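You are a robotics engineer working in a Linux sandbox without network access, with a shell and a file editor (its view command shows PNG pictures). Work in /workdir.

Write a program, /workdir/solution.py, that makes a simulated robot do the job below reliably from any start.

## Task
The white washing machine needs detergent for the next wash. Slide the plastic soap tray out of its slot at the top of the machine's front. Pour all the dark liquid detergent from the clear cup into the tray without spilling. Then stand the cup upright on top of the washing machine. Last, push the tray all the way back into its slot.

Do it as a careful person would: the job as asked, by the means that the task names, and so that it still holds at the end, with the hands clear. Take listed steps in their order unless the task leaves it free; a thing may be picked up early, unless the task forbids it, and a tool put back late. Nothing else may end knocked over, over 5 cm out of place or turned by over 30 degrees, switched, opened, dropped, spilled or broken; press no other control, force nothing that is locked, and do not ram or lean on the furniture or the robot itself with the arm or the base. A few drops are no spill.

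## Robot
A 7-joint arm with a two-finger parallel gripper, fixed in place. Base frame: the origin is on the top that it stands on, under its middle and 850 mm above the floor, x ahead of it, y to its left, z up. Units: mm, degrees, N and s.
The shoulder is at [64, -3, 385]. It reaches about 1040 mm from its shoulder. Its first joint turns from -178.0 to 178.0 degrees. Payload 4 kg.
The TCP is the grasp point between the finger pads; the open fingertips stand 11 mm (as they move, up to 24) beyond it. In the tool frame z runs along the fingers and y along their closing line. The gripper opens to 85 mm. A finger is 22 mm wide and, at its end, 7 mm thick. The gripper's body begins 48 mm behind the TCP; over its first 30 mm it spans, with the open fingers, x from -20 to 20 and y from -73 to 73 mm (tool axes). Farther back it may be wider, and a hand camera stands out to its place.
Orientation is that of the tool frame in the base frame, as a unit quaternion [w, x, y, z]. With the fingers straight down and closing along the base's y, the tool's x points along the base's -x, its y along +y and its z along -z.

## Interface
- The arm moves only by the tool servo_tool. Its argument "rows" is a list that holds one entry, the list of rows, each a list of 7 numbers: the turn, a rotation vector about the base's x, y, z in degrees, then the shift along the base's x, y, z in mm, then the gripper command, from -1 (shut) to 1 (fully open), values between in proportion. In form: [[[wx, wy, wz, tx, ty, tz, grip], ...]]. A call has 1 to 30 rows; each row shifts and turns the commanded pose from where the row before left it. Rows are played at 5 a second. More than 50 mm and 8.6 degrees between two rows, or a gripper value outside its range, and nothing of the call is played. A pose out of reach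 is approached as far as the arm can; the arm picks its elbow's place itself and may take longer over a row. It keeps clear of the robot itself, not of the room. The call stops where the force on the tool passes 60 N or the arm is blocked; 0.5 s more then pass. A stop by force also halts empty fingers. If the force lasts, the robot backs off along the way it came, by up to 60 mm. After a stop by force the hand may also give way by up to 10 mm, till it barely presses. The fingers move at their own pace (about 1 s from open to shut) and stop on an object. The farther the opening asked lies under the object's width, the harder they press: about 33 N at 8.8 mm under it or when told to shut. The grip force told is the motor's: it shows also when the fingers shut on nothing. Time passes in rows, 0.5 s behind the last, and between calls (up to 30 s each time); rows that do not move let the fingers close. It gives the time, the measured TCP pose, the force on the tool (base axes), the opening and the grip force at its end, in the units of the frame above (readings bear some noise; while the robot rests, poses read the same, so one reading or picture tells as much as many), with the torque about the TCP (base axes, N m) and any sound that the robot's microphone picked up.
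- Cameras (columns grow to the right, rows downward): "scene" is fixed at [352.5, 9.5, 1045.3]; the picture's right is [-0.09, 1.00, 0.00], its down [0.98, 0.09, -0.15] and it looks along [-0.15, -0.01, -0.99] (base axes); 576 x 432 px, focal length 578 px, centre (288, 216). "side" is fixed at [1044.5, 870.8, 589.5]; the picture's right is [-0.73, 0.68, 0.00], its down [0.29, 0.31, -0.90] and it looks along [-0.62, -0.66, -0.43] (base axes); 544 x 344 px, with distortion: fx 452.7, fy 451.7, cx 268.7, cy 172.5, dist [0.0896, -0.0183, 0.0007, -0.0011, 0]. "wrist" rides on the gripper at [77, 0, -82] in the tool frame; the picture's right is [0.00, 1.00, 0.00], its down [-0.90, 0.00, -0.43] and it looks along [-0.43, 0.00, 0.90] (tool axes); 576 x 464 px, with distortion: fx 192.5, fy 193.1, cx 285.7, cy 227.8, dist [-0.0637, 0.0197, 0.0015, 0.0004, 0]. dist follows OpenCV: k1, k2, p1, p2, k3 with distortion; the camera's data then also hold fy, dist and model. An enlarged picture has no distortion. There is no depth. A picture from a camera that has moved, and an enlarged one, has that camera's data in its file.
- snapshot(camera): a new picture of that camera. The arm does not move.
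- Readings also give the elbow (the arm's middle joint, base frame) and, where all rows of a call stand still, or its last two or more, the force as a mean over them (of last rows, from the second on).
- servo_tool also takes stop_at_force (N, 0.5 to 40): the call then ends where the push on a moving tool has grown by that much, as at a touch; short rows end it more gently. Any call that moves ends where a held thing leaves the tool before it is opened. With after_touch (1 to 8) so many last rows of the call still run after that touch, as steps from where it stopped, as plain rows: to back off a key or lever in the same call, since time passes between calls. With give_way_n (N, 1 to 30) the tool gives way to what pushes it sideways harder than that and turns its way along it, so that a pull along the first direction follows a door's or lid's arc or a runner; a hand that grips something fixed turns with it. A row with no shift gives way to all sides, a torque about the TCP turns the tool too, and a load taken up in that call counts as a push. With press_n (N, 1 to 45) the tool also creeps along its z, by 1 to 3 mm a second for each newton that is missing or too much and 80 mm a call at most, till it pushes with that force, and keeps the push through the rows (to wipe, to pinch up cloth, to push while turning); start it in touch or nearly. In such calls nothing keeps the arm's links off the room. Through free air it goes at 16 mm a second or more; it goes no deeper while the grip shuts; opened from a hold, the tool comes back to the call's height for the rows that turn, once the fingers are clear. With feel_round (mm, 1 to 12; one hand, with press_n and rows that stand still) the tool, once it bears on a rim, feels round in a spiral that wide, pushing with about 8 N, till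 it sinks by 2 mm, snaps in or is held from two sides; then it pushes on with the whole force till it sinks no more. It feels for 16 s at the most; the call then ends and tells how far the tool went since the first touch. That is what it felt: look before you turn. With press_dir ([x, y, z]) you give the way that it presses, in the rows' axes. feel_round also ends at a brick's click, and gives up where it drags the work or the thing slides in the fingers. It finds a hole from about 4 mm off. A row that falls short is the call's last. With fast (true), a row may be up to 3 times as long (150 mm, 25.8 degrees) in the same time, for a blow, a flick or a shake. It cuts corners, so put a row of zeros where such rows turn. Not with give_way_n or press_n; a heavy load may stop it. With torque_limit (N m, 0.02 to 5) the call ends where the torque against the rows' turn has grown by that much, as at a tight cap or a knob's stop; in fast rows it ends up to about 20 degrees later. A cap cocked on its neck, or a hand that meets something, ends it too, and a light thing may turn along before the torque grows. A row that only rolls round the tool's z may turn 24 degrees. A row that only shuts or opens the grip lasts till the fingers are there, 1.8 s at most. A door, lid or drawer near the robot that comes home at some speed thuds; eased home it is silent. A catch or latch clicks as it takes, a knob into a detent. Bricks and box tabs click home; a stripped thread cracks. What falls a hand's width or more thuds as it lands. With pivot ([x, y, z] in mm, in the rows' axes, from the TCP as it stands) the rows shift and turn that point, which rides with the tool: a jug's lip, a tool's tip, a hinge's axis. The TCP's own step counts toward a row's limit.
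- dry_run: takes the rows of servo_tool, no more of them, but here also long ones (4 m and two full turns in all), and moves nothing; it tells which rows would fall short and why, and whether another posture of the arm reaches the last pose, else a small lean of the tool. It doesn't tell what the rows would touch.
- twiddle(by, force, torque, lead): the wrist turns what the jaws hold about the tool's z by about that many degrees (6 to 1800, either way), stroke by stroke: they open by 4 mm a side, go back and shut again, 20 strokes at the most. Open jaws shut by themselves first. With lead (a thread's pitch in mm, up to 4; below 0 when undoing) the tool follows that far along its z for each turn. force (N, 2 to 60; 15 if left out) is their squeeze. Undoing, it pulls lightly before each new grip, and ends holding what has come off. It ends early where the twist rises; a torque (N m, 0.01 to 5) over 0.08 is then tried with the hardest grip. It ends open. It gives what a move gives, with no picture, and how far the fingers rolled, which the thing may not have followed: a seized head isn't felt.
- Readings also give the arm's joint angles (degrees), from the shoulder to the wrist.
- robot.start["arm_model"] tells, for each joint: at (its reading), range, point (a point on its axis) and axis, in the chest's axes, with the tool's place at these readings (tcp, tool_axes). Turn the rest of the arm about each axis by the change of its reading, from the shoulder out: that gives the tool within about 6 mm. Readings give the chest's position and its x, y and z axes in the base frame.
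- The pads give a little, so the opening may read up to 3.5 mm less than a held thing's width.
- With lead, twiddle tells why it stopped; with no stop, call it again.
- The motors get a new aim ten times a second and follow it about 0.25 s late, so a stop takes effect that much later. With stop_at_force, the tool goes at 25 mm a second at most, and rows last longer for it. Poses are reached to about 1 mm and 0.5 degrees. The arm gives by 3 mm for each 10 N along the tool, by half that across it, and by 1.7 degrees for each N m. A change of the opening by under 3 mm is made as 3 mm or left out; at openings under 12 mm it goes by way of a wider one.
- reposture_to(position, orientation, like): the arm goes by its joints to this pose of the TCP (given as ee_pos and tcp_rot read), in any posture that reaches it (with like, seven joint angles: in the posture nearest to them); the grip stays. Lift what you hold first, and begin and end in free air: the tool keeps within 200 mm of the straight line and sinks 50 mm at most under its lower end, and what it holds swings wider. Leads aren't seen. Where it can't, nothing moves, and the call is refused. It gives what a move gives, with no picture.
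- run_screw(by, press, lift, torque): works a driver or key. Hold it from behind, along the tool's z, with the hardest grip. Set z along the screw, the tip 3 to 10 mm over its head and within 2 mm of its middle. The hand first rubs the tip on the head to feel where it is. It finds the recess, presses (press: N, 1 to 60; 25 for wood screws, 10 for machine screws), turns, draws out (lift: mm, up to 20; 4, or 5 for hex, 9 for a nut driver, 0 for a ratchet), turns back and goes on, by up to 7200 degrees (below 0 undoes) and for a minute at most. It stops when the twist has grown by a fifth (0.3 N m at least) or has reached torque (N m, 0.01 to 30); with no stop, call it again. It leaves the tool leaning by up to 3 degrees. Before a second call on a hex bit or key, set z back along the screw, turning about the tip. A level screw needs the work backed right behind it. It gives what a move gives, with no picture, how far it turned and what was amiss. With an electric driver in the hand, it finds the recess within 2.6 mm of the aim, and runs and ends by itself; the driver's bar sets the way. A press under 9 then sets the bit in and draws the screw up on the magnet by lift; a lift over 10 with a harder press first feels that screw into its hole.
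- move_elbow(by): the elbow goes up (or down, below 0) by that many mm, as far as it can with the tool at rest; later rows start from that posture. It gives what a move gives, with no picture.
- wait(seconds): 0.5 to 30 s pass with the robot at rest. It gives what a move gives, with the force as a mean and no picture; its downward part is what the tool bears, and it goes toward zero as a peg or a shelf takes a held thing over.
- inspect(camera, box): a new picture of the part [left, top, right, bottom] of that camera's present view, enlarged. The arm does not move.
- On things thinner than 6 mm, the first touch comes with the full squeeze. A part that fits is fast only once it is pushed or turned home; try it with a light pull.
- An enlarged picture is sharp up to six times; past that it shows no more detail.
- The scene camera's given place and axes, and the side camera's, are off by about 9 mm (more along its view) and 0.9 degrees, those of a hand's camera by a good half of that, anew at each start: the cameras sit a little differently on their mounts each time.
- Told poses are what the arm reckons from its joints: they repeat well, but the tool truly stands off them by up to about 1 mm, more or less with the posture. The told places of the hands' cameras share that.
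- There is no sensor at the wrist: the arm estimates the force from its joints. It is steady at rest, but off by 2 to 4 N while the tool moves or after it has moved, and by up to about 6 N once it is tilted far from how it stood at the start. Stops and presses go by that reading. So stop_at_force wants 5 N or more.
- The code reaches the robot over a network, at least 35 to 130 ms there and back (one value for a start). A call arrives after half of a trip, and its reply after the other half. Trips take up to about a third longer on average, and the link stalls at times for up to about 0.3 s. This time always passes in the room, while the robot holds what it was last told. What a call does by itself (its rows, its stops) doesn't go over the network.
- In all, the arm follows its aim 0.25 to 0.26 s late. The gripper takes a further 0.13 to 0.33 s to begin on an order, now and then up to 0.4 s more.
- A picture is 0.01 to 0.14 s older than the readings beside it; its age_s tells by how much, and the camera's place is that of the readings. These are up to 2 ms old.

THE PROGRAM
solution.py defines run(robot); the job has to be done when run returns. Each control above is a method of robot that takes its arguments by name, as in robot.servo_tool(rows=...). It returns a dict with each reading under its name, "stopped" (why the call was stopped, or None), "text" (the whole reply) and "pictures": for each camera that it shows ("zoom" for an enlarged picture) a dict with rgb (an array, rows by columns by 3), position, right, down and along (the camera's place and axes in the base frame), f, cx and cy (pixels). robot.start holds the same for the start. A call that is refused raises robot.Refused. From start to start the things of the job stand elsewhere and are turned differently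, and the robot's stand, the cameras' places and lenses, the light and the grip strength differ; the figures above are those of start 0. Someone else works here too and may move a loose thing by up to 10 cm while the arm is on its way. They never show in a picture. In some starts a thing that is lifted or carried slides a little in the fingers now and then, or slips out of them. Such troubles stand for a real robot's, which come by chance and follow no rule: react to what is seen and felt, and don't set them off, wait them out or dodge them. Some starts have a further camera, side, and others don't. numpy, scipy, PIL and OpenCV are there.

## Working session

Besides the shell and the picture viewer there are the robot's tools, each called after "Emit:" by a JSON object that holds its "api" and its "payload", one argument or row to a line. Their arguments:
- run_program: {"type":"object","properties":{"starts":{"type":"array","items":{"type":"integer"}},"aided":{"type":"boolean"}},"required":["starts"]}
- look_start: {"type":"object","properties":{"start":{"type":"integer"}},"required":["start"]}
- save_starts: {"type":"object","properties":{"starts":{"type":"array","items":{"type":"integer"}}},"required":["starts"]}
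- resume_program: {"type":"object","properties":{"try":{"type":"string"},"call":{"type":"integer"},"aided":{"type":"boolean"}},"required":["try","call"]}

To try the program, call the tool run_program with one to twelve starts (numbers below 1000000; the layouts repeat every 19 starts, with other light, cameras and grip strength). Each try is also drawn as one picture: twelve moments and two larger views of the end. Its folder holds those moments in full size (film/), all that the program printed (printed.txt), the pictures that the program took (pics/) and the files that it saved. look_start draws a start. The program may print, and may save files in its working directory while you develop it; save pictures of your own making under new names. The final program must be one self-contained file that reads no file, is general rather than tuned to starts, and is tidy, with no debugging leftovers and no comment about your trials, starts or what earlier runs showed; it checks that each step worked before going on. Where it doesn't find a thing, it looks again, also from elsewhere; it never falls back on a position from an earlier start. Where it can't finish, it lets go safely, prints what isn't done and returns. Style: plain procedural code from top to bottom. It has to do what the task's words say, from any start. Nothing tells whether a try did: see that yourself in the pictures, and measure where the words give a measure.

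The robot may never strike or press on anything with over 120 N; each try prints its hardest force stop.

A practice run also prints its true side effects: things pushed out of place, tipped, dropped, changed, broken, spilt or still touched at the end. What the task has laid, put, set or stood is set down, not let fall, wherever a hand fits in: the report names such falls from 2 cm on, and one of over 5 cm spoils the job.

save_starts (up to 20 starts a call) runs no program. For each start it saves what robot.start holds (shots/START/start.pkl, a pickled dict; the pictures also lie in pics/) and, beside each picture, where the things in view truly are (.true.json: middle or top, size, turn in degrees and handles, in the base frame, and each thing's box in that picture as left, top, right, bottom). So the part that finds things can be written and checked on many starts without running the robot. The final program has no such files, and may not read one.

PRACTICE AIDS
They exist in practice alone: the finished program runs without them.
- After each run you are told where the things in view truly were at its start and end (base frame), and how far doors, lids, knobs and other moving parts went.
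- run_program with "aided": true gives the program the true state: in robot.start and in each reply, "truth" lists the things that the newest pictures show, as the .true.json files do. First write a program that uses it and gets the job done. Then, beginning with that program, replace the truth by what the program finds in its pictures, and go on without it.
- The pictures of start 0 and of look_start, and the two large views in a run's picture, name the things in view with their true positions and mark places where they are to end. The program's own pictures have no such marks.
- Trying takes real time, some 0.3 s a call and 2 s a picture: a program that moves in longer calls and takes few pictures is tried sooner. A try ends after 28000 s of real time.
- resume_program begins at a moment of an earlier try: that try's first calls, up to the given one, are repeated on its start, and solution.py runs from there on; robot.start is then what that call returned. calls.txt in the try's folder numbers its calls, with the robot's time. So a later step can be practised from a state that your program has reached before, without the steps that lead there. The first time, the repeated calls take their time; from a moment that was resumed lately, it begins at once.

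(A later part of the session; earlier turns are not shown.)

```bash
cd /workdir && ls && wc -l src/*.py && cat build.sh && cat src/a_head.py
```

```text
build.sh
ctl.py
e1.py
exp.py
fake.py
grid.py
kin0.py
lg.sh
lib0.py
mkexp.py
mont.py
pics
runs
shots
show.py
solution.py
src
src_v1
start0
t1.py
t10.py
t11.py
t12.py
t2.py
t3.py
t4.py
t5.py
t6.py
tv.py
v
  126 src/a_head.py
  251 src/b_plan.py
   28 src/c_truth.py
  243 src/c_vision.py
  478 src/d_job.py
   27 src/x_exp.py
   63 src/z_debug.py
 1216 total
cat src/{a_head,b_plan,c_vision,d_job,z_debug}.py > solution.py
"""Open the washer's soap tray, pour the cup of detergent into it, stand the cup on the washer, shut the tray.

Units are mm, degrees and N. The washer's frame has its origin in the middle of the white top, x to the right
as seen from the front, y to the back and z up. A pose is a position and a rotation matrix in the base frame,
and a path is an array of positions with an array of rotations.
"""
from itertools import product

import numpy as np
from scipy import ndimage
from scipy.spatial.transform import Rotation

EAST, NORTH, UP = np.eye(3)
RED, GREEN, BLUE = range(3)

# The washer and its tray (washer's frame, tray shut).
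TOP_X, TOP_Y = 300.0, 275.0
TOP_FRONT, FACE_Y = -279.0, -281.0
PANEL_X, PANEL_TOP, PANEL_BACK = (-295.0, -85.0), -24.0, -261.0
HANDLE_X, HANDLE_Y, HANDLE_Z = (-250.0, -130.0), -307.0, (-106.0, -81.0)
TRAY_X, TRAY_TOP, TRAY_FLOOR = (-277.0, -101.0), -42.0, -110.0
MAIN_COMPARTMENT_X = -232.0
TRAVEL = 200.0
FIRST_PULL = 75.0

# The top and what shows round it from above: x range, y range, brightness and warmth beside those of the top.
SURROUNDINGS = [((-270, 270), (-245, 245), 1.0, 0.0),
                ((-650, -350), (-245, 245), 0.6, -0.03),    # dryer
                ((350, 650), (-245, 245), 0.77, 0.09),      # counter
                ((-300, 300), (-600, -380), 0.73, 0.02),    # floor
                ((-300, 300), (380, 600), 0.97, 0.01)]      # wall

# The cup.
CUP_HEIGHT, CUP_FOOT, CUP_RIM, CUP_WALL = 95.0, 31.5, 39.0, 1.8
GRIP_HEIGHT = 74.0
RIDE = 35.0             # how far a slip can push the tapered cup up in the fingers
STAND_OFF = 110.0
CARRY_HEIGHT = 30.0
POUR_TILTS = np.linspace(0, 122, 17)
CLUTTER_HEIGHT = 33.0

# The hand.
FULL_OPENING = 85.2
HAND_BODY = [(0, 0, -72, 30), (0, 0, -115, 40), (0, 0, -155, 40), (0, 0, -200, 40), (0, 0, -250, 43),
             (-38, 0, -92, 24), (-38, 0, -116, 24), (80, 0, -98, 24), (58, 30, -150, 28), (58, -30, -150, 28)]
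# Edges of an open finger as the wrist camera sees them: from, to, direction to the brighter side.
FINGER_EDGES = [((6, 42.7, 11), (-7, 42.7, 11), (0, -1, 0)), ((-11, 42.7, 6), (-11, 42.7, -24), (0, -1, 0)),
                ((11, 44.7, 5), (11, 44.7, -24), (0, 1, 0)), ((7.5, 43.2, 11), (7.5, 45, 11), (0, 0, 1.5)),
                ((11, 45.5, -26), (11, 49, -26), (0, 0, 1.5))]

# Boxes to keep out of: lowest corner, highest corner, rounding.
ROOM = [(-TOP_X, FACE_Y, -900, TOP_X, 300, 0, 0),       # washer
        (-30, -305, -98, 20, FACE_Y, -48, 0),           # its dial
        (-950, -300, -900, -318, 300, 0, 0),            # dryer
        (-660, -330, -105, -590, -300, -40, 0),         # its dial
        (-950, -400, -900, TOP_X, FACE_Y, -180, 0),     # the doors of both
        (-2000, 300, -900, 2000, 900, 2000, 0),         # wall
        (-2000, 150, 400, 250, 300, 2000, 0),           # towel rail
        (315, -400, -900, 2000, 300, 70, 0),            # counter
        (420, -400, 0, 2000, 300, 350, 0),              # what stands on it
        (-2000, -2000, -900, -1050, 300, 2000, 0)]      # what stands beside the dryer
THINGS_ON_TOP = (-TOP_X, -TOP_Y, 0, TOP_X, TOP_Y, CUP_HEIGHT + 5, 0)
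STAND = [(-105, -135, 0, 125, 215, 100, 0),             # plate (base frame)
         (-57, 172, 100, -57, 172, 850, 32),            # mast
         (-30, 165, 870, -30, 165, 870, 90),            # its head
         (60, 0, 100, 60, 0, 385, 60)]                  # the arm's own column


# ---------------------------------------------------------------- geometry

def unit(v):
    v = np.asarray(v, float)
    return v / np.linalg.norm(v, axis=-1, keepdims=True)


def turn(axis, degrees):
    return Rotation.from_rotvec(np.radians(degrees)[..., None] * unit(axis)).as_matrix()


def tool_axes(along, camera_side):
    """The tool's rotation with its fingers along `along` and its camera towards `camera_side`."""
    z = unit(along)
    y = unit(np.cross(z, camera_side))
    return np.column_stack([np.cross(y, z), y, z])


def heading(azimuth, pitch):
    """The unit vector that points at `azimuth` from the x axis and `pitch` below the level."""
    azimuth, pitch = np.radians([azimuth, pitch])
    return np.array([np.cos(azimuth) * np.cos(pitch), np.sin(azimuth) * np.cos(pitch), -np.sin(pitch)])


def azimuth_of(v):
    return np.degrees(np.arctan2(v[..., 1], v[..., 0]))


def wrapped(degrees):
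    return (degrees + 180) % 360 - 180


def to_base(washer, points):
    return washer["origin"] + np.asarray(points, float) @ washer["axes"].T


def to_washer(washer, points):
    return (np.asarray(points, float) - washer["origin"]) @ washer["axes"]


def washer_at(x, y, yaw):
    return {"origin": np.array([x, y, 0.0]), "axes": turn(UP, yaw), "yaw": yaw}


def polyline(corners, rotation, steps):
    """The path through `corners` at a fixed rotation, with `steps` steps to each leg."""
    legs = [np.linspace(a, b, steps + 1)[1:] for a, b in zip(corners, corners[1:])]
    positions = np.vstack([corners[0], *legs])
    return positions, np.tile(rotation, (len(positions), 1, 1))


def cup_radius(height):
    return CUP_FOOT + (CUP_RIM - CUP_FOOT) * height / CUP_HEIGHT


def fingertip_reach(opening):
    return 24 - 13 * (opening / FULL_OPENING) ** 2.6
```

```bash
cd /workdir && cat src/b_plan.py
```

```text
# ---------------------------------------------------------------- arm model and planning

def arm_model(start):
    model, chest = start["arm_model"], np.array(start["chest position"])
    axes = unit(model["axis"])
    points = np.array(model["point"] + [model["tcp"]]) + chest
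    return {"foot": points[0], "links": np.diff(points, axis=0), "axes": axes,
            "skew": np.array([np.cross(np.eye(3), axis) for axis in axes]), "at": np.array(model["at"]),
            "tool": Rotation.from_matrix(np.array(model["tool_axes"]).T).as_matrix(),
            "range": np.array(model["range"])}


def forward(arm, joints):
    """For rows of joint angles: the joints' points with the TCP last, the joints' axes, the tool's rotation."""
    angles = np.radians(joints - arm["at"])[..., None, None]
    rotation = np.tile(np.eye(3), (len(joints), 1, 1))
    points, axes = [np.tile(arm["foot"], (len(joints), 1))], []
    for j, skew in enumerate(arm["skew"]):
        axes.append(rotation @ arm["axes"][j])
        rotation = rotation @ (np.eye(3) + np.sin(angles[:, j]) * skew + (1 - np.cos(angles[:, j])) * (skew @ skew))
        points.append(points[-1] + rotation @ arm["links"][j])
    return np.stack(points, 1), np.stack(axes, 1), rotation @ arm["tool"]


def inverse(arm, joints, positions, rotations, rounds):
    """Least joint motion to the poses, as the arm's own servo takes it. Gives the joints and the miss in mm."""
    lever = 300.0
    for _ in range(rounds):
        points, axes, tool = forward(arm, joints)
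        twist = Rotation.from_matrix(rotations @ tool.transpose(0, 2, 1)).as_rotvec()
        error = np.hstack([(positions - points[:, 7]) / lever, twist])
        jacobian = np.concatenate([np.cross(axes, points[:, 7:] - points[:, :7]) / lever, axes], 2)
        damped = jacobian.transpose(0, 2, 1) @ jacobian + 1e-3 * np.eye(6)
        step = np.degrees((jacobian @ np.linalg.solve(damped, error[..., None]))[..., 0])
        joints = joints + step * 30 / np.maximum(30, np.abs(step).max(1, keepdims=True))
    return joints, np.linalg.norm(error, axis=1) * lever


def hand_spheres(opening, fingers=True):
    """Spheres (x, y, z, radius) in the tool's frame that cover the hand."""
    half, tip = opening / 2, fingertip_reach(opening)
    side = [(half + 16, tip - 56, 21), (44 + 0.13 * opening, -64 - 0.2 * opening, 21)]
    if fingers:
        side += [(half + 4, tip - 9, 12), (half + 6, tip - 28, 13)]
    return np.array(HAND_BODY + [(0, sign * y, z, r) for y, z, r in side for sign in (1, -1)], float)


def cup_spheres(held):
    """Spheres in the tool's frame that cover the cup, for its foot and axes in that frame."""
    around = turn(UP, np.arange(0, 360, 45.0))[:, :, 0]
    rings = [around * (cup_radius(z) - 6) + z * UP for z in (6, CUP_HEIGHT / 2, CUP_HEIGHT - 6)]
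    centres = held["foot"] + np.vstack(rings) @ held["axes"].T
    return np.column_stack([centres, np.full(len(centres), 8.0)])


def tray_boxes(out):
    return [(PANEL_X[0], FACE_Y - out, -116, PANEL_X[1], PANEL_BACK - out, PANEL_TOP, 0),
            (TRAY_X[0], PANEL_BACK - out, -116, TRAY_X[1], 0, TRAY_TOP, 0),
            (HANDLE_X[0], HANDLE_Y - out, HANDLE_Z[0], HANDLE_X[1], FACE_Y - out, HANDLE_Z[1], 0)]


def box_gap(centres, radii, boxes):
    gap = np.full(len(centres), np.inf)
    x, y, z = np.ascontiguousarray(centres.transpose(2, 0, 1), np.float32)
    for x0, y0, z0, x1, y1, z1, rounding in boxes:
        squared = (x - x.clip(x0, x1)) ** 2 + (y - y.clip(y0, y1)) ** 2 + (z - z.clip(z0, z1)) ** 2
        gap = np.minimum(gap, (np.sqrt(squared) - radii).min(1) - rounding)
    return gap


def clearance(job, joints, spheres, boxes):
    """For rows of joint angles: the least gap from the arm and the hand's spheres to the room and `boxes`."""
    points, _, tool = forward(job["arm"], joints)
    shoulder, elbow, wrist = points[:, 1:2], points[:, 3:4], points[:, 5:6]
    share = np.linspace(0, 1, 6)[1:, None]
    hand = points[:, 7:] + spheres[:, :3] @ tool.transpose(0, 2, 1)
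    centres = np.concatenate([shoulder + share * (elbow - shoulder), elbow + share * (wrist - elbow), hand], 1)
    radii = np.concatenate([[60, 55, 55, 60, 68, 58, 52, 48, 50, 55], spheres[:, 3]])
    return np.min([box_gap(to_washer(job["washer"], centres), radii, ROOM + boxes),
                   box_gap(centres, radii, STAND[:-1]),
                   box_gap(centres[:, 5:], radii[5:], STAND[-1:])], 0)


def rate(job, joints, positions, rotations, spheres, boxes):
    """Play paths on the model from the given joints. Gives the joints at their ends and a cost for each,
    which grows near obstacles, joint limits and singular postures and is infinite where a path can't be done."""
    arm, count, length = job["arm"], *positions.shape[:2]
    track = np.repeat(joints[:, None], length + 1, 1)
    alive = np.arange(count)
    for k in range(length):
        if len(alive):
            before = track[alive, k]
            after, miss = inverse(arm, before, positions[alive, k], rotations[alive, k], 3)
            track[alive, k + 1] = after
            inside = (after > arm["range"][:, 0] + 5) & (after < arm["range"][:, 1] - 5)
            alive = alive[(miss < 2) & inside.all(1) & (np.abs(after - before).max(1) < 25)]
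    cost = np.full(count, np.inf)
    if len(alive):
        used = track[alive, 1:]
        gap = clearance(job, used.reshape(-1, 7), spheres, boxes).reshape(len(alive), length).min(1)
        free = np.minimum(used - arm["range"][:, 0], arm["range"][:, 1] - used).min((1, 2))
        stretch = used[:, :, 3].min(1)
        jump = np.abs(np.diff(track[alive], axis=1)).max((1, 2))
        cost[alive] = np.where(gap > 4, 0, np.inf) + (
            4 * (1 - gap / 30).clip(0) ** 2 + 4 * (1 - free / 22).clip(0) ** 2
            + 4 * (1 - stretch / 45).clip(0) ** 2 + 2 * (jump / 12 - 1).clip(0) ** 2)
    return track[:, -1], cost


def stacked(paths):
    return np.array([path[0] for path in paths]), np.array([path[1] for path in paths])


def postures(job, paths, costs, spheres, boxes):
    """Ways to do any of the paths, cheapest first: (cost, the path's index, first joints, last joints)."""
    arm, now = job["arm"], joints_now(job)
    positions, rotations = stacked(paths)
    seeds = np.array([[-0.5 * swing, 55, -swing, 80, roll, bend, 0] for swing in range(-80, 81, 20)
                      for roll, bend in ((70, 60), (-70, 60), (70, -60), (-70, -60))], float)
    index = np.repeat(np.arange(len(paths)), len(seeds))
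    first = np.tile(seeds, (len(paths), 1))
    first[:, 0] += azimuth_of(positions[index, 0] - 300 * rotations[index, 0, :, 2] - arm["foot"])
    first = wrapped(inverse(arm, first, positions[index, 0], rotations[index, 0], 25)[0])
    last, cost = rate(job, first, positions[index], rotations[index], spheres, boxes)
    cost += np.array(costs)[index] + np.abs(first - now).sum(1) / 500 + np.abs(first[:, 2]) / 120
    return [(cost[i], index[i], first[i], last[i]) for i in np.argsort(cost) if np.isfinite(cost[i])]


def route(job, goal, spheres, boxes):
    """Joint waypoints from here to `goal` that keep clear, found by growing a tree from each end. None if none."""
    ends = np.array([joints_now(job), goal])
    end_gaps = clearance(job, ends, spheres, boxes)
    low, high = job["arm"]["range"].T + np.array([[10, 10, 10, 25, 10, 10, 10], [-12] * 7])
    weights = np.array([3, 3, 2, 2, 1, 1, 0.5])
    random = np.random.default_rng(0)

    def farthest(start, end):
        track = np.linspace(start, end, 2 + int(np.abs(end - start).max() / 3))
        wanted = (end_gaps - 3 + 0.5 * np.abs(track[:, None] - ends).max(2)).min(1).clip(None, 35)
        blocked = np.flatnonzero(clearance(job, track, spheres, boxes) < wanted)
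        return track[max(blocked[0] - 2, 0)] if len(blocked) else end

    trees, target = ([[ends[0]]], [[ends[1]]]), goal
    for count in range(1200):
        for tree in trees[::-1] if count % 2 else trees:
            tips = np.array([branch[-1] for branch in tree])
            branch = tree[np.linalg.norm((tips - target) * weights, axis=1).argmin()]
            target = farthest(branch[-1], target)
            tree.append(branch + [target])
        if np.array_equal(trees[0][-1][-1], trees[1][-1][-1]):
            break
        target = (ends.mean(0) + min(15 + count / 4, 80) * random.normal(size=7)).clip(low, high)
    else:
        return None
    corners = trees[0][-1] + trees[1][-1][-2::-1]
    for _ in range(4):
        track = subdivided(corners, 12)[::-1]
        corners = [track[0]]
        while len(track) > 1:
            clear = (i for i in range(len(track) - 1, 1, -1) if np.array_equal(farthest(track[0], track[i]), track[i]))
            track = track[next(clear, 1):]
            corners.append(track[0])
    return subdivided(corners, 45)[1:]


def subdivided(corners, step):
    """The joint path through `corners` with no joint going by more than `step` from one waypoint to the next."""
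    legs = [np.linspace(a, b, 1 + int(np.ceil(np.abs(b - a).max() / step)))[1:] for a, b in zip(corners, corners[1:])]
    return np.vstack([corners[0], *legs])


# ---------------------------------------------------------------- moving

def joints_now(job):
    return np.array(job["reading"]["joint angles"])


def pose_now(job):
    w, x, y, z = job["reading"]["tcp_rot"]
    return np.array(job["reading"]["ee_pos"]), Rotation.from_quat([x, y, z, w]).as_matrix()


def play(job, rows, **options):
    """Play rows of (turn, shift) with the present grip. Tells whether they all ran."""
    grip = 2 * job["opening"] / FULL_OPENING - 1
    rows = [[float(value) for value in row] + [float(grip)] for row in rows]
    for begin in range(0, len(rows), 30):
        job["reading"] = job["robot"].servo_tool(rows=[rows[begin:begin + 30]], **options)
        if job["reading"]["stopped"]:
            job["aim"] = pose_now(job)
            return False
    return True


def follow(job, positions, rotations, step=25.0, swing=5.0, **options):
    """Lead the tool through the poses by at most `step` mm and `swing` degrees a row."""
    position, rotation = job["aim"]
    rows = []
    for next_position, next_rotation in zip(positions, rotations):
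        shift = next_position - position
        twist = np.degrees(Rotation.from_matrix(next_rotation @ rotation.T).as_rotvec())
        parts = max(1, int(np.ceil(max(np.linalg.norm(shift) / step, np.linalg.norm(twist) / swing))))
        rows += [np.concatenate([twist, shift]) / parts] * parts
        position, rotation = next_position, next_rotation
    job["aim"] = position, rotation
    return play(job, rows, **options)


def move(job, position, rotation, **options):
    return follow(job, [position], [rotation], **options)


def shift(job, by, **options):
    position, rotation = job["aim"]
    return move(job, position + by, rotation, **options)


def set_opening(job, opening):
    job["opening"] = opening
    play(job, [np.zeros(6)] * 3)
    return job["reading"]["grip_width"]


def travel(job, waypoints):
    """Take the arm through joint waypoints. Tells whether it kept to them."""
    points, _, tools = forward(job["arm"], waypoints)
    for joints, position, tool in zip(waypoints, points[:, 7], tools):
        x, y, z, w = Rotation.from_matrix(tool).as_quat().tolist()
        try:
            job["reading"] = job["robot"].reposture_to(position=position.tolist(), orientation=[w, x, y, z],
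                                                       like=joints.tolist())
        except job["robot"].Refused:
            return False
        job["aim"] = pose_now(job)
        if job["reading"]["stopped"] or np.abs(joints_now(job) - joints).max() > 30:
            return False
    return True


def go_to_best(job, ways, paths):
    """Bring the empty hand through free air to the start of the best path that it can get to. Gives that path."""
    boxes = [THINGS_ON_TOP] + tray_boxes(job["tray_out"])
    tried = []
    for _, index, goal, _ in ways:
        if len(tried) < 10 and all(np.abs(goal - other).max() > 25 for other in tried):
            tried.append(goal)
            waypoints = route(job, goal, hand_spheres(job["opening"]), boxes)
            if waypoints is not None and travel(job, waypoints):
                return paths[index]
    raise RuntimeError("the arm has no clear way to where it must work")
```

```bash
cd /workdir && cat src/d_job.py | head -420
```

```text
# ---------------------------------------------------------------- looking

def corrected(job, camera, picture):
    """The picture with its camera in its true place, as far as that is known."""
    offset = job["camera_offset"] if camera == "wrist" else np.zeros(3)
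    return {**picture, "position": picture["position"] + pose_now(job)[1] @ offset}


def look(job, camera="wrist"):
    """A new picture, taken at rest. What it shows lying on the top is noted as clutter."""
    play(job, [np.zeros(6)])
    picture = corrected(job, camera, job["robot"].snapshot(camera=camera)["pictures"][camera])
    if "washer" in job:
        seen = clutter_in(picture, job["washer"], 8 if camera == "wrist" else 25)
        job["sightings"][camera] = seen or job["sightings"].get(camera, [])
    return picture


def obstacles(job):
    return tray_boxes(job["tray_out"]) + sum(job["sightings"].values(), [])


def leaning_tool(job, inward, sideways):
    """Fingers down and the camera away from the washer, leant towards its front and along it."""
    return job["washer"]["axes"] @ turn(EAST, inward) @ turn(NORTH, sideways) @ tool_axes(-UP, -NORTH)


def look_down_on(job, x, y):
    """A wrist picture from above a place in the washer's frame."""
    paths, costs = [], []
    for sideways, inward in product((0, -12, 12), (0, 20)):
        tool = leaning_tool(job, inward, sideways)
        paths.append(polyline([to_base(job["washer"], (x, y, -40)) - 215 * tool[:, 2]], tool, 1))
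        costs.append(abs(sideways) / 12 + inward / 5)
    go_to_best(job, postures(job, paths, costs, hand_spheres(FULL_OPENING), [THINGS_ON_TOP]), paths)
    set_opening(job, FULL_OPENING)
    return look(job)


def look_at_tray(job, out):
    return look_down_on(job, np.mean(HANDLE_X), -175 - 0.7 * out)


def locate_washer(job):
    """Find the washer roughly in all cameras, then exactly with the wrist camera above its tray."""
    start = job["robot"].start["pictures"]
    job["camera_offset"] = camera_offset(start["wrist"], *pose_now(job))[0]
    pictures = [corrected(job, camera, picture) for camera, picture in start.items()]
    roll = -85 if joints_now(job)[6] > 0 else 85
    for looks_left in (2, 1, 0):
        (score, washer), *others = washer_guesses(pictures)
        rivals = [other_score for other_score, other in others
                  if np.linalg.norm(to_washer(washer, to_base(other, (-200, -200, 0))) - (-200, -200, 0)) > 80]
        if not looks_left or score > max(0.8, rivals[0] + 0.12):
            break
        position, tool = job["aim"]
        move(job, position, tool @ turn(UP, roll), swing=8)
        pictures += [look(job), look(job, "scene")]
    if score < 0.6:
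        raise RuntimeError("the washer is not to be seen")
    job["washer"] = washer
    for x, y in ((-190, -175), (-140, -150), (-230, -200)):
        washer, quality = fit_washer(look_down_on(job, x, y), job["washer"])
        if quality > 0.45:
            job["washer"] = washer
            return
    raise RuntimeError("the tray's handle is not to be seen")


def measure_tray(job, expected):
    """See how far the tray stands out, looking first where it is expected. Gives the picture."""
    job["tray_out"] = max(job["tray_out"], expected)
    for out in (expected, 100, TRAVEL, 0):
        picture = look_at_tray(job, out)
        found, quality = fit_tray(picture, job["washer"])
        if quality > 0.42:
            job["tray_out"] = float(np.clip(found, 0, TRAVEL))
            return picture
    raise RuntimeError("the tray is not to be seen")


def find_cup(job):
    """The cup's foot, by the fixed cameras or else by the wrist camera from several places."""
    for camera in job["robot"].start["pictures"]:
        cup = cup_in(look(job, camera), job["washer"])
        if cup is not None:
            return cup
    for x, y in ((-190, -175), (-160, 60), (120, -150), (120, 60)):
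        try:
            pictures = look_down_on(job, x, y), look(job, "scene")
        except RuntimeError:
            continue
        for picture in pictures:
            cup = cup_in(picture, job["washer"])
            if cup is not None:
                return cup
    raise RuntimeError("no cup with detergent is to be seen")


# ---------------------------------------------------------------- the tray

def handle_grip(slant, pitch, camera_side):
    """A pinch on the handle's top and lower edge, with the upper fingertip at the tray's front.
    Gives the TCP and the tool's rotation in the washer's frame, and the closing line's lean from the vertical."""
    along = heading(90 - slant, pitch)
    closing = unit(np.cross(EAST, along))
    tool = tool_axes(along, camera_side * np.cross(closing, along))
    upper_y = FACE_Y - 1 - 7 * closing[1]
    y = upper_y - fingertip_reach(30) * along[1] - 15 * closing[1] - 11 * abs(tool[1, 0])
    z = np.mean(HANDLE_Z) + closing[1] / closing[2] * ((upper_y + HANDLE_Y) / 2 - y)
    return np.array([np.mean(HANDLE_X) - 0.6 * slant, y, z]), tool, np.degrees(np.arcsin(closing[1]))


def pull_handle(job, tries):
    """Pinch the handle and draw the tray off its catch, if the arm reaches, far enough to get in behind its front.
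    A level pinch holds best, and counts for more with each try. Gives how far the tray should now stand out."""
    washer, out = job["washer"], job["tray_out"]
    paths, costs = [], []
    for slant, pitch, camera_side in product(range(-55, 56, 10), range(3, 32, 7), (-1, 1)):
        grip, tool, lean = handle_grip(slant, pitch, camera_side)
        for end in (FIRST_PULL, 25) if out < 10 else (FIRST_PULL,):
            corners = [grip - out * NORTH - 45 * tool[:, 2], grip - out * NORTH,
                       grip - end * NORTH, grip - end * NORTH - 35 * tool[:, 2]]
            paths.append(polyline(to_base(washer, corners), washer["axes"] @ tool, 3))
            costs.append((1 + tries) * lean / 8 + (2.5 if end < FIRST_PULL else 0) if lean < 34 else np.inf)
    set_opening(job, 45)
    corners, tools = go_to_best(job, postures(job, paths, costs, hand_spheres(45, False), [THINGS_ON_TOP]), paths)
    ready, grip, pulled, away = corners[::3]
    tool = tools[0]
    move(job, ready, tool)
    move(job, grip, tool, step=5, stop_at_force=12)
    if 18 < set_opening(job, 0) < 40:
        PULLTEST(job, tool)
        move(job, pulled, tool, step=5)
        out += np.linalg.norm(pulled - grip)
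    set_opening(job, 45)
    shift(job, away - pulled, step=10)
    return out


def draw_tray_out(job):
    """Reach into the main compartment with shut fingers and slide the tray to the end of its runners."""
    washer, out = job["washer"], job["tray_out"]
    paths, costs = [], []
    for inward, sideways in product((15, 25), (0, -15, 15, -30, 30)):
        tool = leaning_tool(job, inward, sideways)
        tip = np.array([MAIN_COMPARTMENT_X, PANEL_BACK - out + 24 + 0.6 * inward, TRAY_TOP - 14])
        inside = to_base(washer, tip) - fingertip_reach(0) * tool[:, 2]
        drawn = inside - (TRAVEL - out + 10) * washer["axes"][:, 1]
        paths.append(polyline([inside - 90 * tool[:, 2], inside, drawn, drawn - 90 * tool[:, 2]], tool, 4))
        costs.append(abs(sideways) / 40 + inward / 40)
    set_opening(job, 0)
    corners, tools = go_to_best(job, postures(job, paths, costs, hand_spheres(0, False), [THINGS_ON_TOP]), paths)
    ready, inside, drawn, _ = corners[::4]
    tool, outward = tools[0], -washer["axes"][:, 1]
    move(job, ready, tool)
    if move(job, inside, tool, step=5, stop_at_force=10):
        if move(job, drawn - 35 * outward, tool, step=5, stop_at_force=25):
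            move(job, drawn + 12 * outward, tool, step=2.5, stop_at_force=10)
        shift(job, -12 * outward, step=5)
    shift(job, -90 * tool[:, 2])


def push_tray_home(job):
    """Push on the tray's front with shut fingers until it is home."""
    washer, out = job["washer"], job["tray_out"]
    inward_way = washer["axes"][:, 1]
    paths, costs = [], []
    for inward, sideways in product((28, 38, 50), (0, -15, 15, -30, 30, -45, 45)):
        tool = leaning_tool(job, inward, sideways)
        home = to_base(washer, (np.mean(PANEL_X), FACE_Y, -50)) - tool @ [-11, 0, fingertip_reach(0)]
        before = home - (out + 25) * inward_way
        paths.append(polyline([before + 70 * UP, before, home, home - 40 * inward_way + 70 * UP], tool, 5))
        costs.append(abs(sideways) / 40 + abs(inward - 38) / 30)
    set_opening(job, 0)
    corners, tools = go_to_best(job, postures(job, paths, costs, hand_spheres(0, False), [THINGS_ON_TOP]), paths)
    ready, before, home, _ = corners[::5]
    tool = tools[0]
    move(job, ready, tool)
    if move(job, before, tool, step=5, stop_at_force=10):
        move(job, home - 15 * inward_way, tool, step=5, stop_at_force=30)
        move(job, home + 30 * inward_way, tool, step=2, stop_at_force=25 + 7 * job["pushes"])
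        job["pushes"] += 1
    back = pose_now(job)[0] - 40 * inward_way
    follow(job, [back, back + 70 * UP], [tool, tool], step=15)


def open_tray(job):
    for tries in range(7):
        if job["tray_out"] < FIRST_PULL - 15:
            measure_tray(job, pull_handle(job, tries))
        else:
            draw_tray_out(job)
            measure_tray(job, TRAVEL)
        if job["tray_out"] > TRAVEL - 15:
            return
    raise RuntimeError("the tray does not come out")


def shut_tray(job):
    for _ in range(3):
        push_tray_home(job)
        measure_tray(job, 0)
        if job["tray_out"] < 3.5:
            return
    raise RuntimeError("the tray does not go home")


# ---------------------------------------------------------------- the cup
# A held cup is told by its foot and its axes in the tool's frame.

def grasp_pose(cup, azimuth, pitch):
    return cup + GRIP_HEIGHT * UP, tool_axes(heading(azimuth, pitch), UP)


def held_as_grasped(cup, position, tool):
    return {"foot": tool.T @ (cup - position), "axes": tool.T}


def upright_tool(held, azimuth):
    """The tool's rotation that holds the cup upright, with the fingers pointing to `azimuth`."""
    level = held["axes"].T
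    return turn(UP, azimuth - azimuth_of(level[:, 2])) @ level


def foot_now(job):
    position, tool = pose_now(job)
    return position + tool @ job["held"]["foot"]


def clutter_gap(job, feet):
    """The least gap between the clutter and cups at these places."""
    centres = to_washer(job["washer"], feet) * [1, 1, 0]
    return box_gap(centres[None], CUP_RIM, sum(job["sightings"].values(), []))[0]


def carry_path(job, start, start_azimuth, end, end_azimuth, held):
    """Round the arm's foot from one TCP position to another, with the cup upright and low above what it passes."""
    foot = job["arm"]["foot"] * [1, 1, 0]
    bearings = azimuth_of(np.array([start, end]) - foot)
    sweep = wrapped(bearings[1] - bearings[0])
    swing = sweep + wrapped(end_azimuth - bearings[1]) - wrapped(start_azimuth - bearings[0])
    share = np.linspace(0, 1, 21)
    radii = np.interp(share, [0, 1], [np.linalg.norm((p - foot)[:2]) for p in (start, end)])
    tools = turn(UP, swing * share) @ upright_tool(held, start_azimuth)
    high = foot + radii[:, None] * turn(UP, bearings[0] + sweep * share)[:, :, 0]
    high[:, 2] = GRIP_HEIGHT + CARRY_HEIGHT + (CLUTTER_HEIGHT if clutter_gap(job, high) < 25 else 0)
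    rise, sink = np.linspace(start, high[0], 3)[1:-1], np.linspace(high[-1], end, 3)[1:]
    return np.vstack([rise, high, sink]), np.concatenate([tools[:1], tools, tools[[-1] * 2]])


def pour_path(job, held, azimuth, side, swing, floor):
    """Tip the cup to `side` of the fingers' way with its lip over the main compartment and nothing under `floor`.
    The whole turns by `swing` about the vertical meanwhile. Gives the path and the lip's height as it pours."""
    upright, way = upright_tool(held, azimuth), heading(azimuth + side, 0)
    spins = turn(UP, swing * POUR_TILTS / POUR_TILTS[-1])
    tools = spins @ turn(np.cross(UP, way), POUR_TILTS) @ upright
    lips = tools @ (held["foot"] + upright.T @ (CUP_HEIGHT * UP + CUP_RIM * way))
    spheres = np.vstack([hand_spheres(75)[len(HAND_BODY):], cup_spheres(held)])
    lowest = (tools[:, 2] @ spheres[:, :3].T - spheres[:, 3]).min(1)
    target = to_base(job["washer"], (MAIN_COMPARTMENT_X, (PANEL_BACK - job["tray_out"] - TOP_Y) / 2, 0))
    positions = target - lips - 8 * (spins @ way)
    positions[:, 2] = floor - lowest
    return (positions, tools), (positions + lips)[(POUR_TILTS > 60) & (POUR_TILTS < 105), 2].mean()


def plan_pour(job, joints, held):
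    """The cheapest way from a posture with the cup in hand to the tray: (cost, carrying path, pouring path)."""
    points, _, tools = forward(job["arm"], joints[None])
    start, start_azimuth = points[0, 7], azimuth_of(tools[0, :, 2])
    spheres = np.vstack([hand_spheres(75), cup_spheres(held)])
    above = to_base(job["washer"], (MAIN_COMPARTMENT_X, -370, GRIP_HEIGHT + CARRY_HEIGHT))
    azimuths = azimuth_of(above - job["arm"]["foot"]) + np.arange(-125, 126, 25)
    carries = [carry_path(job, start, start_azimuth, above, azimuth, held) for azimuth in azimuths]
    arrived, carry_costs = rate(job, np.tile(joints, (len(carries), 1)), *stacked(carries), spheres, obstacles(job))
    options = []
    for i, side, swing, floor in product(np.flatnonzero(np.isfinite(carry_costs)), (-60, -30, 0, 30, 60),
                                         (-40, 0, 40), (-22, -2, 18)):
        (positions, tools), lip = pour_path(job, held, azimuths[i], side, swing, floor)
        lead = np.linspace(above, [*positions[0, :2], above[2]], 3)[1:]
        path = np.vstack([lead, positions]), np.concatenate([tools[[0] * len(lead)], tools])
        options.append((i, path, carry_costs[i] + lip / 15 + abs(swing) / 80 + (side / 60) ** 2))
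    if not options:
        return np.inf, None, None
    which, paths, costs = zip(*options)
    costs = rate(job, arrived[list(which)], *stacked(paths), spheres, obstacles(job))[1] + costs
    best = costs.argmin()
    return costs[best], carries[which[best]], paths[best]


def plan_set_down(job):
    """The carrying path to just above a free place near the middle of the top."""
    held, (start, tool) = job["held"], pose_now(job)
    carries, landings, costs = [], [], []
    for x, y in product(range(-210, 211, 60), range(-180, 181, 60)):
        place = to_base(job["washer"], (x, y, 0))
        room = clutter_gap(job, [place])
        for off in (0, -30, 30, -60, 60, -90, 90) if room > 25 else ():
            azimuth = azimuth_of(place - job["arm"]["foot"]) + off
            end_tool = upright_tool(held, azimuth)
            end = place - end_tool @ held["foot"]
            back = end - 70 * end_tool[:, 2]
            carries.append(carry_path(job, start, azimuth_of(tool[:, 2]), end + 14 * UP, azimuth, held))
            landings.append(polyline([end, end - RIDE * UP, back, [*back[:2], 185]], end_tool, 3))
            costs.append(np.hypot(x, y) / 150 + abs(off) / 200 + max(0, 130 - room) / 40)
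    joints, carry_costs = rate(job, np.tile(joints_now(job), (len(carries), 1)), *stacked(carries),
                               np.vstack([hand_spheres(75), cup_spheres(held)]), obstacles(job))
    costs = rate(job, joints, *stacked(landings), hand_spheres(FULL_OPENING), obstacles(job))[1] + carry_costs + costs
    if not np.isfinite(costs.min()):
        raise RuntimeError("the arm reaches no free place for the cup")
    return carries[costs.argmin()]


def go_before_cup(job, cup):
    """Choose a grasp from which the cup can also be poured, and go before the cup. Gives its azimuth and pitch.
    The flatter the fingers lie, the less a slipping cup is apt to slide off them."""
    bearing = azimuth_of(cup - job["arm"]["foot"])
    grasps = [(bearing + off, pitch) for off in range(-120, 121, 15) for pitch in (7, 15, 27, 40)]
    paths, costs = [], []
    for azimuth, pitch in grasps:
        position, tool = grasp_pose(cup, azimuth, pitch)
        near = position - STAND_OFF * tool[:, 2]
        paths.append(polyline([[*near[:2], 185], near, position, position + CARRY_HEIGHT * UP], tool, 3))
        costs.append(pitch / 8 + abs(azimuth - bearing) / 200)
    ways, tried = [], []
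    for cost, index, first, last in postures(job, paths, costs, hand_spheres(FULL_OPENING), obstacles(job)):
        if len(ways) < 4 and len(tried) < 30 and all(np.abs(first - other).max() > 25 for other in tried):
            tried.append(first)
            cost += plan_pour(job, last, held_as_grasped(cup, *grasp_pose(cup, *grasps[index])))[0]
            if np.isfinite(cost):
                ways.append((cost, index, first, last))
    set_opening(job, FULL_OPENING)
    return go_to_best(job, sorted(ways, key=lambda way: way[0]), grasps)


def back_off(job):
    """Open the hand and take it back and up, clear of the cup."""
    set_opening(job, FULL_OPENING)
    job["held"] = None
    position, tool = pose_now(job)
    back = position - min(70, max(0, 130 - position[2]) / max(-tool[2, 2], 0.1)) * tool[:, 2]
    follow(job, [back, [*back[:2], max(back[2], 185)]], [tool, tool], step=12)


def feels_cup(job, least_force):
    return 58 < job["reading"]["grip_width"] < 82 and job["reading"]["grip_force"] > least_force


def ease_grip(job):
    """Hold the cup lightly, so that a slip doesn't shoot it out of the fingers. Too great a step would let it go."""
    for under in (4, 3, 2.4):
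        set_opening(job, job["reading"]["grip_width"] - under)


def take_cup(job):
    """Find the cup, close in on it while watching it, and grip it."""
    cup = None
    for _ in range(8):
        planned = cup = find_cup(job) if cup is None else cup
        azimuth, pitch = go_before_cup(job, cup)
        for short, leeway in ((STAND_OFF, 40), (55, 20), (0, 9), (None, 7)):
            before, cup = cup, cup_in(look(job), job["washer"])
            if cup is None or np.linalg.norm(cup - before) > leeway or np.linalg.norm(cup - planned) > 45:
                break
            if leeway < 10:
                cup = (cup + before) / 2
            if short is None:
                set_opening(job, 0)
                if feels_cup(job, 10):
                    job["held"] = held_as_grasped(cup, *pose_now(job))
                    ease_grip(job)
                    return
                cup = None
                break
            position, tool = grasp_pose(cup, azimuth, pitch)
            if not move(job, position - short * tool[:, 2], tool, **(
                    {"step": 20} if short == STAND_OFF else {"step": 5, "stop_at_force": 8})):
                break
        back_off(job)
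    raise RuntimeError("the cup could not be taken")


def lead_cup(job, positions, rotations, **options):
    """Follow a path with the cup. Tells whether it sits in the hand as before; if not, feels whether it is there."""
    force = job["reading"]["grip_force"]
    arrived = follow(job, positions, rotations, **options)
    if feels_cup(job, 0.45 * force):
        if not arrived:
            raise RuntimeError("the cup met something on its way")
        return True
    set_opening(job, max(0, job["reading"]["grip_width"] - 6))
    if feels_cup(job, 6):
        set_opening(job, job["reading"]["grip_width"] - 2.6)
    else:
        back_off(job)
    return False


def pour(job):
    """Carry the cup to the tray, tip it slowly, let it drain and right it. Tells whether it got that far."""
    cost, carry, path = plan_pour(job, joints_now(job), job["held"])
    if not np.isfinite(cost):
        raise RuntimeError("the arm can't bring the cup over the tray")
    if not lead_cup(job, *carry, step=20):
        return False
    positions, tools = path
    set_opening(job, 0)
    drained = (lead_cup(job, positions[:9], tools[:9], step=15, swing=4)
               and lead_cup(job, positions[9:], tools[9:], step=10, swing=1.3))
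    if drained:
        job["reading"] = job["robot"].wait(seconds=6)
        DEBUG(job, "pour")
        dip = [*range(-2, -7, -1), *range(-5, 0)]
        if lead_cup(job, positions[dip], tools[dip], step=10, swing=3):
            job["reading"] = job["robot"].wait(seconds=3)
            DEBUG(job, "pour")
    while job["held"]:
        reached = np.linalg.norm(tools - job["aim"][1], axis=(1, 2)).argmin()
```

```bash
cd /workdir && sed -n 420,480p src/d_job.py; cat src/z_debug.py; cat t12.py; cat fake.py
```

```text
        reached = np.linalg.norm(tools - job["aim"][1], axis=(1, 2)).argmin()
        if lead_cup(job, positions[reached::-1], tools[reached::-1], step=15, swing=4):
            ease_grip(job)
            break
    return drained


def stand_cup(job):
    """Carry the cup to a free place, lower it until the top bears it, and let go."""
    look(job, "scene")
    while job["held"] and not lead_cup(job, *plan_set_down(job), step=20):
        pass
    if job["held"]:
        for _ in range(3):
            shift(job, (-RIDE - foot_now(job)[2]) * UP, step=2, stop_at_force=6)
            if foot_now(job)[2] < 5:
                break
        back_off(job)


def empty_cup(job):
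    """Pour the detergent into the tray and stand the cup on the top. A cup that slips is set down and taken anew."""
    for _ in range(4):
        take_cup(job)
        drained = pour(job)
        stand_cup(job)
        picture = look(job)
        DEBUG(job, "stood")
        if drained and cup_in(picture, job["washer"]) is None:
            return
    raise RuntimeError("the detergent does not leave the cup")


def check_cup(job):
    """See that the empty cup stands upright on the top."""
    for place in (None, (-190, -175), (-30, -200), (-30, 60), (-190, 60)):
        if empty_cup_in(look_down_on(job, *place) if place else look(job), job["washer"]) is not None:
            return
    raise RuntimeError("the cup is not seen standing on the washer")


def check_detergent(job):
    """See that the detergent lies in the tray."""
    picture = measure_tray(job, TRAVEL)
    floor = patch(MAIN_COMPARTMENT_X + np.array([-25, 25]), np.array([-60, 0]) + PANEL_BACK - job["tray_out"] + 110, TRAY_FLOOR)
    if blueness(picture, job["washer"], to_base(job["washer"], floor)) < 0.08:
        raise RuntimeError("no detergent is seen in the tray")


def run(robot):
    job = {"robot": robot, "reading": robot.start, "arm": arm_model(robot.start), "opening": FULL_OPENING,
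           "tray_out": 0.0, "sightings": {}, "pushes": 0, "held": None}
    job["aim"] = pose_now(job)
    locate_washer(job)
    open_tray(job)
    empty_cup(job)
    check_cup(job)
    check_detergent(job)
    shut_tray(job)


import pickle as _pk, time as _time, sys as _sys, traceback as _tb
_N = [0]; _JOB = {}; _LOG = open("log.txt", "w")
def LOG(*a): print(*a, file=_LOG, flush=True)
def DEBUG(job, tag): job["robot"].snapshot(camera="wrist" if tag == "pour" else "scene")
def _callers():
    f = _sys._getframe(2); names = []
    while f and len(names) < 6:
        if f.f_code.co_name not in ("play", "follow", "move", "shift", "call", "travel", "look", "lead_cup", "go_to_best", "look_down_on", "look_at_tray", "wrapper"): names.append(f.f_code.co_name)
        if "job" in f.f_locals: _JOB["job"] = f.f_locals["job"]
        f = f.f_back
    return names
class _Log:
    def __init__(s, robot): s.r = robot; s.start = robot.start; s.Refused = robot.Refused; s.t = _time.process_time(); s.n = 0
    def __getattr__(s, name):
        def call(**kw):
            cpu = _time.process_time() - s.t; s.n += 1; names = _callers()
            try: r = getattr(s.r, name)(**kw)
            except s.Refused as e:
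                LOG("REFUSED", name, e); s.t = _time.process_time(); raise
            if name == "snapshot":
                _N[0] += 1; job = _JOB["job"]
                _pk.dump(dict(pic=r["pictures"][kw["camera"]], truth=r.get("truth"), r={k: v for k, v in job["reading"].items() if k not in ("pictures", "truth")},
                              job={k: v for k, v in job.items() if k not in ("robot", "reading")}), open(f"k{_N[0]:03d}_{names[0]}_{kw['camera']}.pkl", "wb"))
                LOG(f"#{s.n} picture k{_N[0]:03d}", kw["camera"])
            elif "ee_pos" in r:
                extra = {k: v for k, v in r.items() if k not in ('stopped','text','time_s','ee_pos','tcp_rot','force','ft_torque','grip_width','grip_force','joint angles','elbow',"joints allow a turn about the tool's z of",'chest position','chest axes','truth','pictures','mean force') and not k.startswith("stopped in")}
                dev = " dev %.0f" % np.abs(np.array(kw["like"]) - r["joint angles"]).max() if "like" in kw else ""
                c = [t for t in r.get("truth") or [] if "cup" in t["name"]]
                if c and 30 < r["grip_width"] < 82:
                    P, T = pose_now({"reading": r}); dev += " cup%s t%s" % ((T.T @ (c[0]["centre"] - P)).round().tolist(), c[0].get("tilt"))
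                job = _JOB["job"]; p = to_washer(job["washer"], r["ee_pos"]) if "washer" in job else np.array(r["ee_pos"])
                LOG(f"#{s.n} {r['time_s']:.1f} {names[1]}/{names[0]} {name[:5]} p{p.round(1).tolist()} F{[round(x) for x in r['force']]} w{r['grip_width']}/{r['grip_force']} q{[round(x) for x in r['joint angles']]}{dev}", (r["stopped"] or "")[:70], extra or "", f"cpu {cpu:.1f}" if cpu > 1 else "")
            s.t = _time.process_time()
            return r
        return call
def _watch(name, show):
    f = globals()[name]
    def wrapper(*a, **k):
        r = f(*a, **k); LOG("   >", name, show(r, *a)); return r
    globals()[name] = wrapper
_watch("camera_offset", lambda r, *a: (r[0].round(1).tolist(), round(float(r[1]), 2)))
_watch("washer_guesses", lambda r, *a: [(round(float(s), 2), w["origin"][:2].round().tolist(), int(w["yaw"])) for s, w in r[:3]])
_watch("fit_washer", lambda r, *a: (r[0]["origin"][:2].round(1).tolist(), round(float(r[0]["yaw"]), 2), round(float(r[1]), 2)))
_watch("fit_tray", lambda r, *a: (float(r[0]), round(float(r[1]), 2)))
_watch("cup_in", lambda r, p, w: None if r is None else (r[:2].round(1).tolist(), to_washer(w, r)[:2].round(1).tolist()))
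_watch("empty_cup_in", lambda r, p, w: None if r is None else (r[:2].round(1).tolist(), to_washer(w, r)[:2].round(1).tolist()))
_watch("blueness", lambda r, *a: round(float(r), 2))
_watch("go_before_cup", lambda r, *a: np.round(r).tolist())
_watch("route", lambda r, *a: None if r is None else len(r))
_run = run
def run(robot):
    try: _run(_Log(robot))
    except Exception:
        LOG(_tb.format_exc()); print(_tb.format_exc()[-400:])
def PULLTEST(job, tool):
    n = job["washer"]["axes"][:, 1]; f0 = np.array(job["reading"]["force"]); p0 = pose_now(job)[0]; out = []
    if job["tray_out"] > 3: return
    for i in range(14):
        shift(job, -2.5 * n, step=2.5); out.append(round(float((job["reading"]["force"] - f0) @ n)))
        if (p0 - pose_now(job)[0]) @ n > 9: break
    LOG("CATCH", out, "grip", job["reading"]["grip_force"], "lean", np.degrees(np.arccos(abs(tool[2, 1]))).round())
exec(open('fake.py').read().split("if __name__")[0])
def f(i): return trial(i,part='cup')
if __name__=='__main__':
    from multiprocessing import Pool
    with Pool(2) as P:
        for l in P.imap(f,range(19)): print(l,flush=True)
# kinematic stand-in for the robot, for checking the planner without the simulator
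exec(open('tv.py').read()); exec(open('src/d_job.py').read())
class Fake:
    class Refused(Exception): pass
    def __init__(s,start): s.start=start; s.arm=arm_model(start); s.q=np.array(start['joint angles']); s.g=85.2; s.Q=[]
    def read(s):
        P,_,T=forward(s.arm,s.q[None]); x,y,z,w=Rotation.from_matrix(T[0]).as_quat()
        return {'ee_pos':P[0,7],'tcp_rot':[w,x,y,z],'joint angles':s.q,'stopped':None,'grip_width':s.g,'force':[0,0,0]}
    def servo_tool(s,rows,**kw):
        P,_,T=forward(s.arm,s.q[None]); p,T=P[0,7],T[0]
        for r in rows[0]:
            p=p+r[3:6]; T=Rotation.from_rotvec(np.radians(r[:3])).as_matrix()@T
            s.q=inverse(s.arm,s.q[None],p[None],T[None],3)[0][0]; s.Q.append(s.q)
            s.g=max((r[6]+1)*42.6, 28 if p[2]<-70 else 0)
        return s.read()
    def reposture_to(s,position,orientation,like): s.q=np.array(like); s.n+=1; return s.read()
    def wait(s,seconds): return s.read()
    n=0
def DEBUG(*a): pass
PULLTEST=look=DEBUG
OUT=[]
def say(*a): OUT.append(' '.join(map(str,a)))
_post=postures
def postures(job,paths,costs,*a):
    w=_post(job,paths,costs,*a); f=sys._getframe(1).f_code.co_name
    if f!='look_down_on' or not w: say(f[:6],'%.1f(%.1f);'%(w[0][0],costs[w[0][1]]) if w else None)
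    return w
_route=route
def route(*a):
    t=time.time(); r=_route(*a)
    if r is None or len(r)>6 or time.time()-t>2: say('[route',None if r is None else len(r),'%.0fs]'%(time.time()-t))
    return r
def trial(i,cup=None,robot=None,part='all'):
    st,W,c,T=shot(i); OUT.clear()
    if robot is not None:
        W=washer_at(*(-turn(UP,robot[2])@[*robot[:2],0])[:2],robot[2])
    rb=Fake(st); job={"robot": rb, "reading": st, "arm": arm_model(st), "opening": FULL_OPENING,"tray_out": 0.0, "sightings": {}, "pushes":0}
    job['aim']=pose_now(job); job['washer']=W
    if robot is None: job['sightings']['scene']=clutter_in(st['pictures']['scene'],W,25)
    if cup is not None: c=to_base(job['washer'],[*cup,0])
    say(i,'robot',to_washer(job['washer'],[0,0,0])[:2].round(),W['yaw'],'cup',to_washer(job['washer'],c)[:2].round())
    t0=time.time()
    try:
        if part!='cup':
            look_at_tray(job,0); job['tray_out']=pull_handle(job,0); look_at_tray(job,job['tray_out'])
            if job['tray_out']<60: job['tray_out']=pull_handle(job,1); look_at_tray(job,75)
            draw_tray_out(job)
        job['tray_out']=200; look_at_tray(job,200)
        if part!='tray':
            az,pitch=go_before_cup(job,c); p,T=grasp_pose(c,az,pitch); say('grasp',round(az-azimuth_of(c-job['arm']['foot'])),pitch)
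            move(job,p-STAND_OFF*T[:,2],T); move(job,p,T); held=held_as_grasped(c,p,T); job["held"]=held
            cost,carry,tip=plan_pour(job,joints_now(job),held); say('pour %.1f z%.0f'%(cost,tip[0][-4,2]))
            follow(job,*carry); follow(job,*tip); follow(job,tip[0][::-1],tip[1][::-1])
            follow(job,*plan_set_down(job)); say('at',to_washer(W,foot_now(job))[:2].round()); shift(job,-14*UP); back_off(job)
        if part!='cup': push_tray_home(job); look_at_tray(job,0)
    except (RuntimeError,TypeError) as e: say('FAIL',e)
    say('n',rb.n,'%.0fs'%(time.time()-t0))
    return ' '.join(OUT)
if __name__=='__main__':
    from multiprocessing import Pool
    with Pool(2) as P:
        for l in P.imap(trial,map(int,sys.argv[1:])): print(l,flush=True)
```

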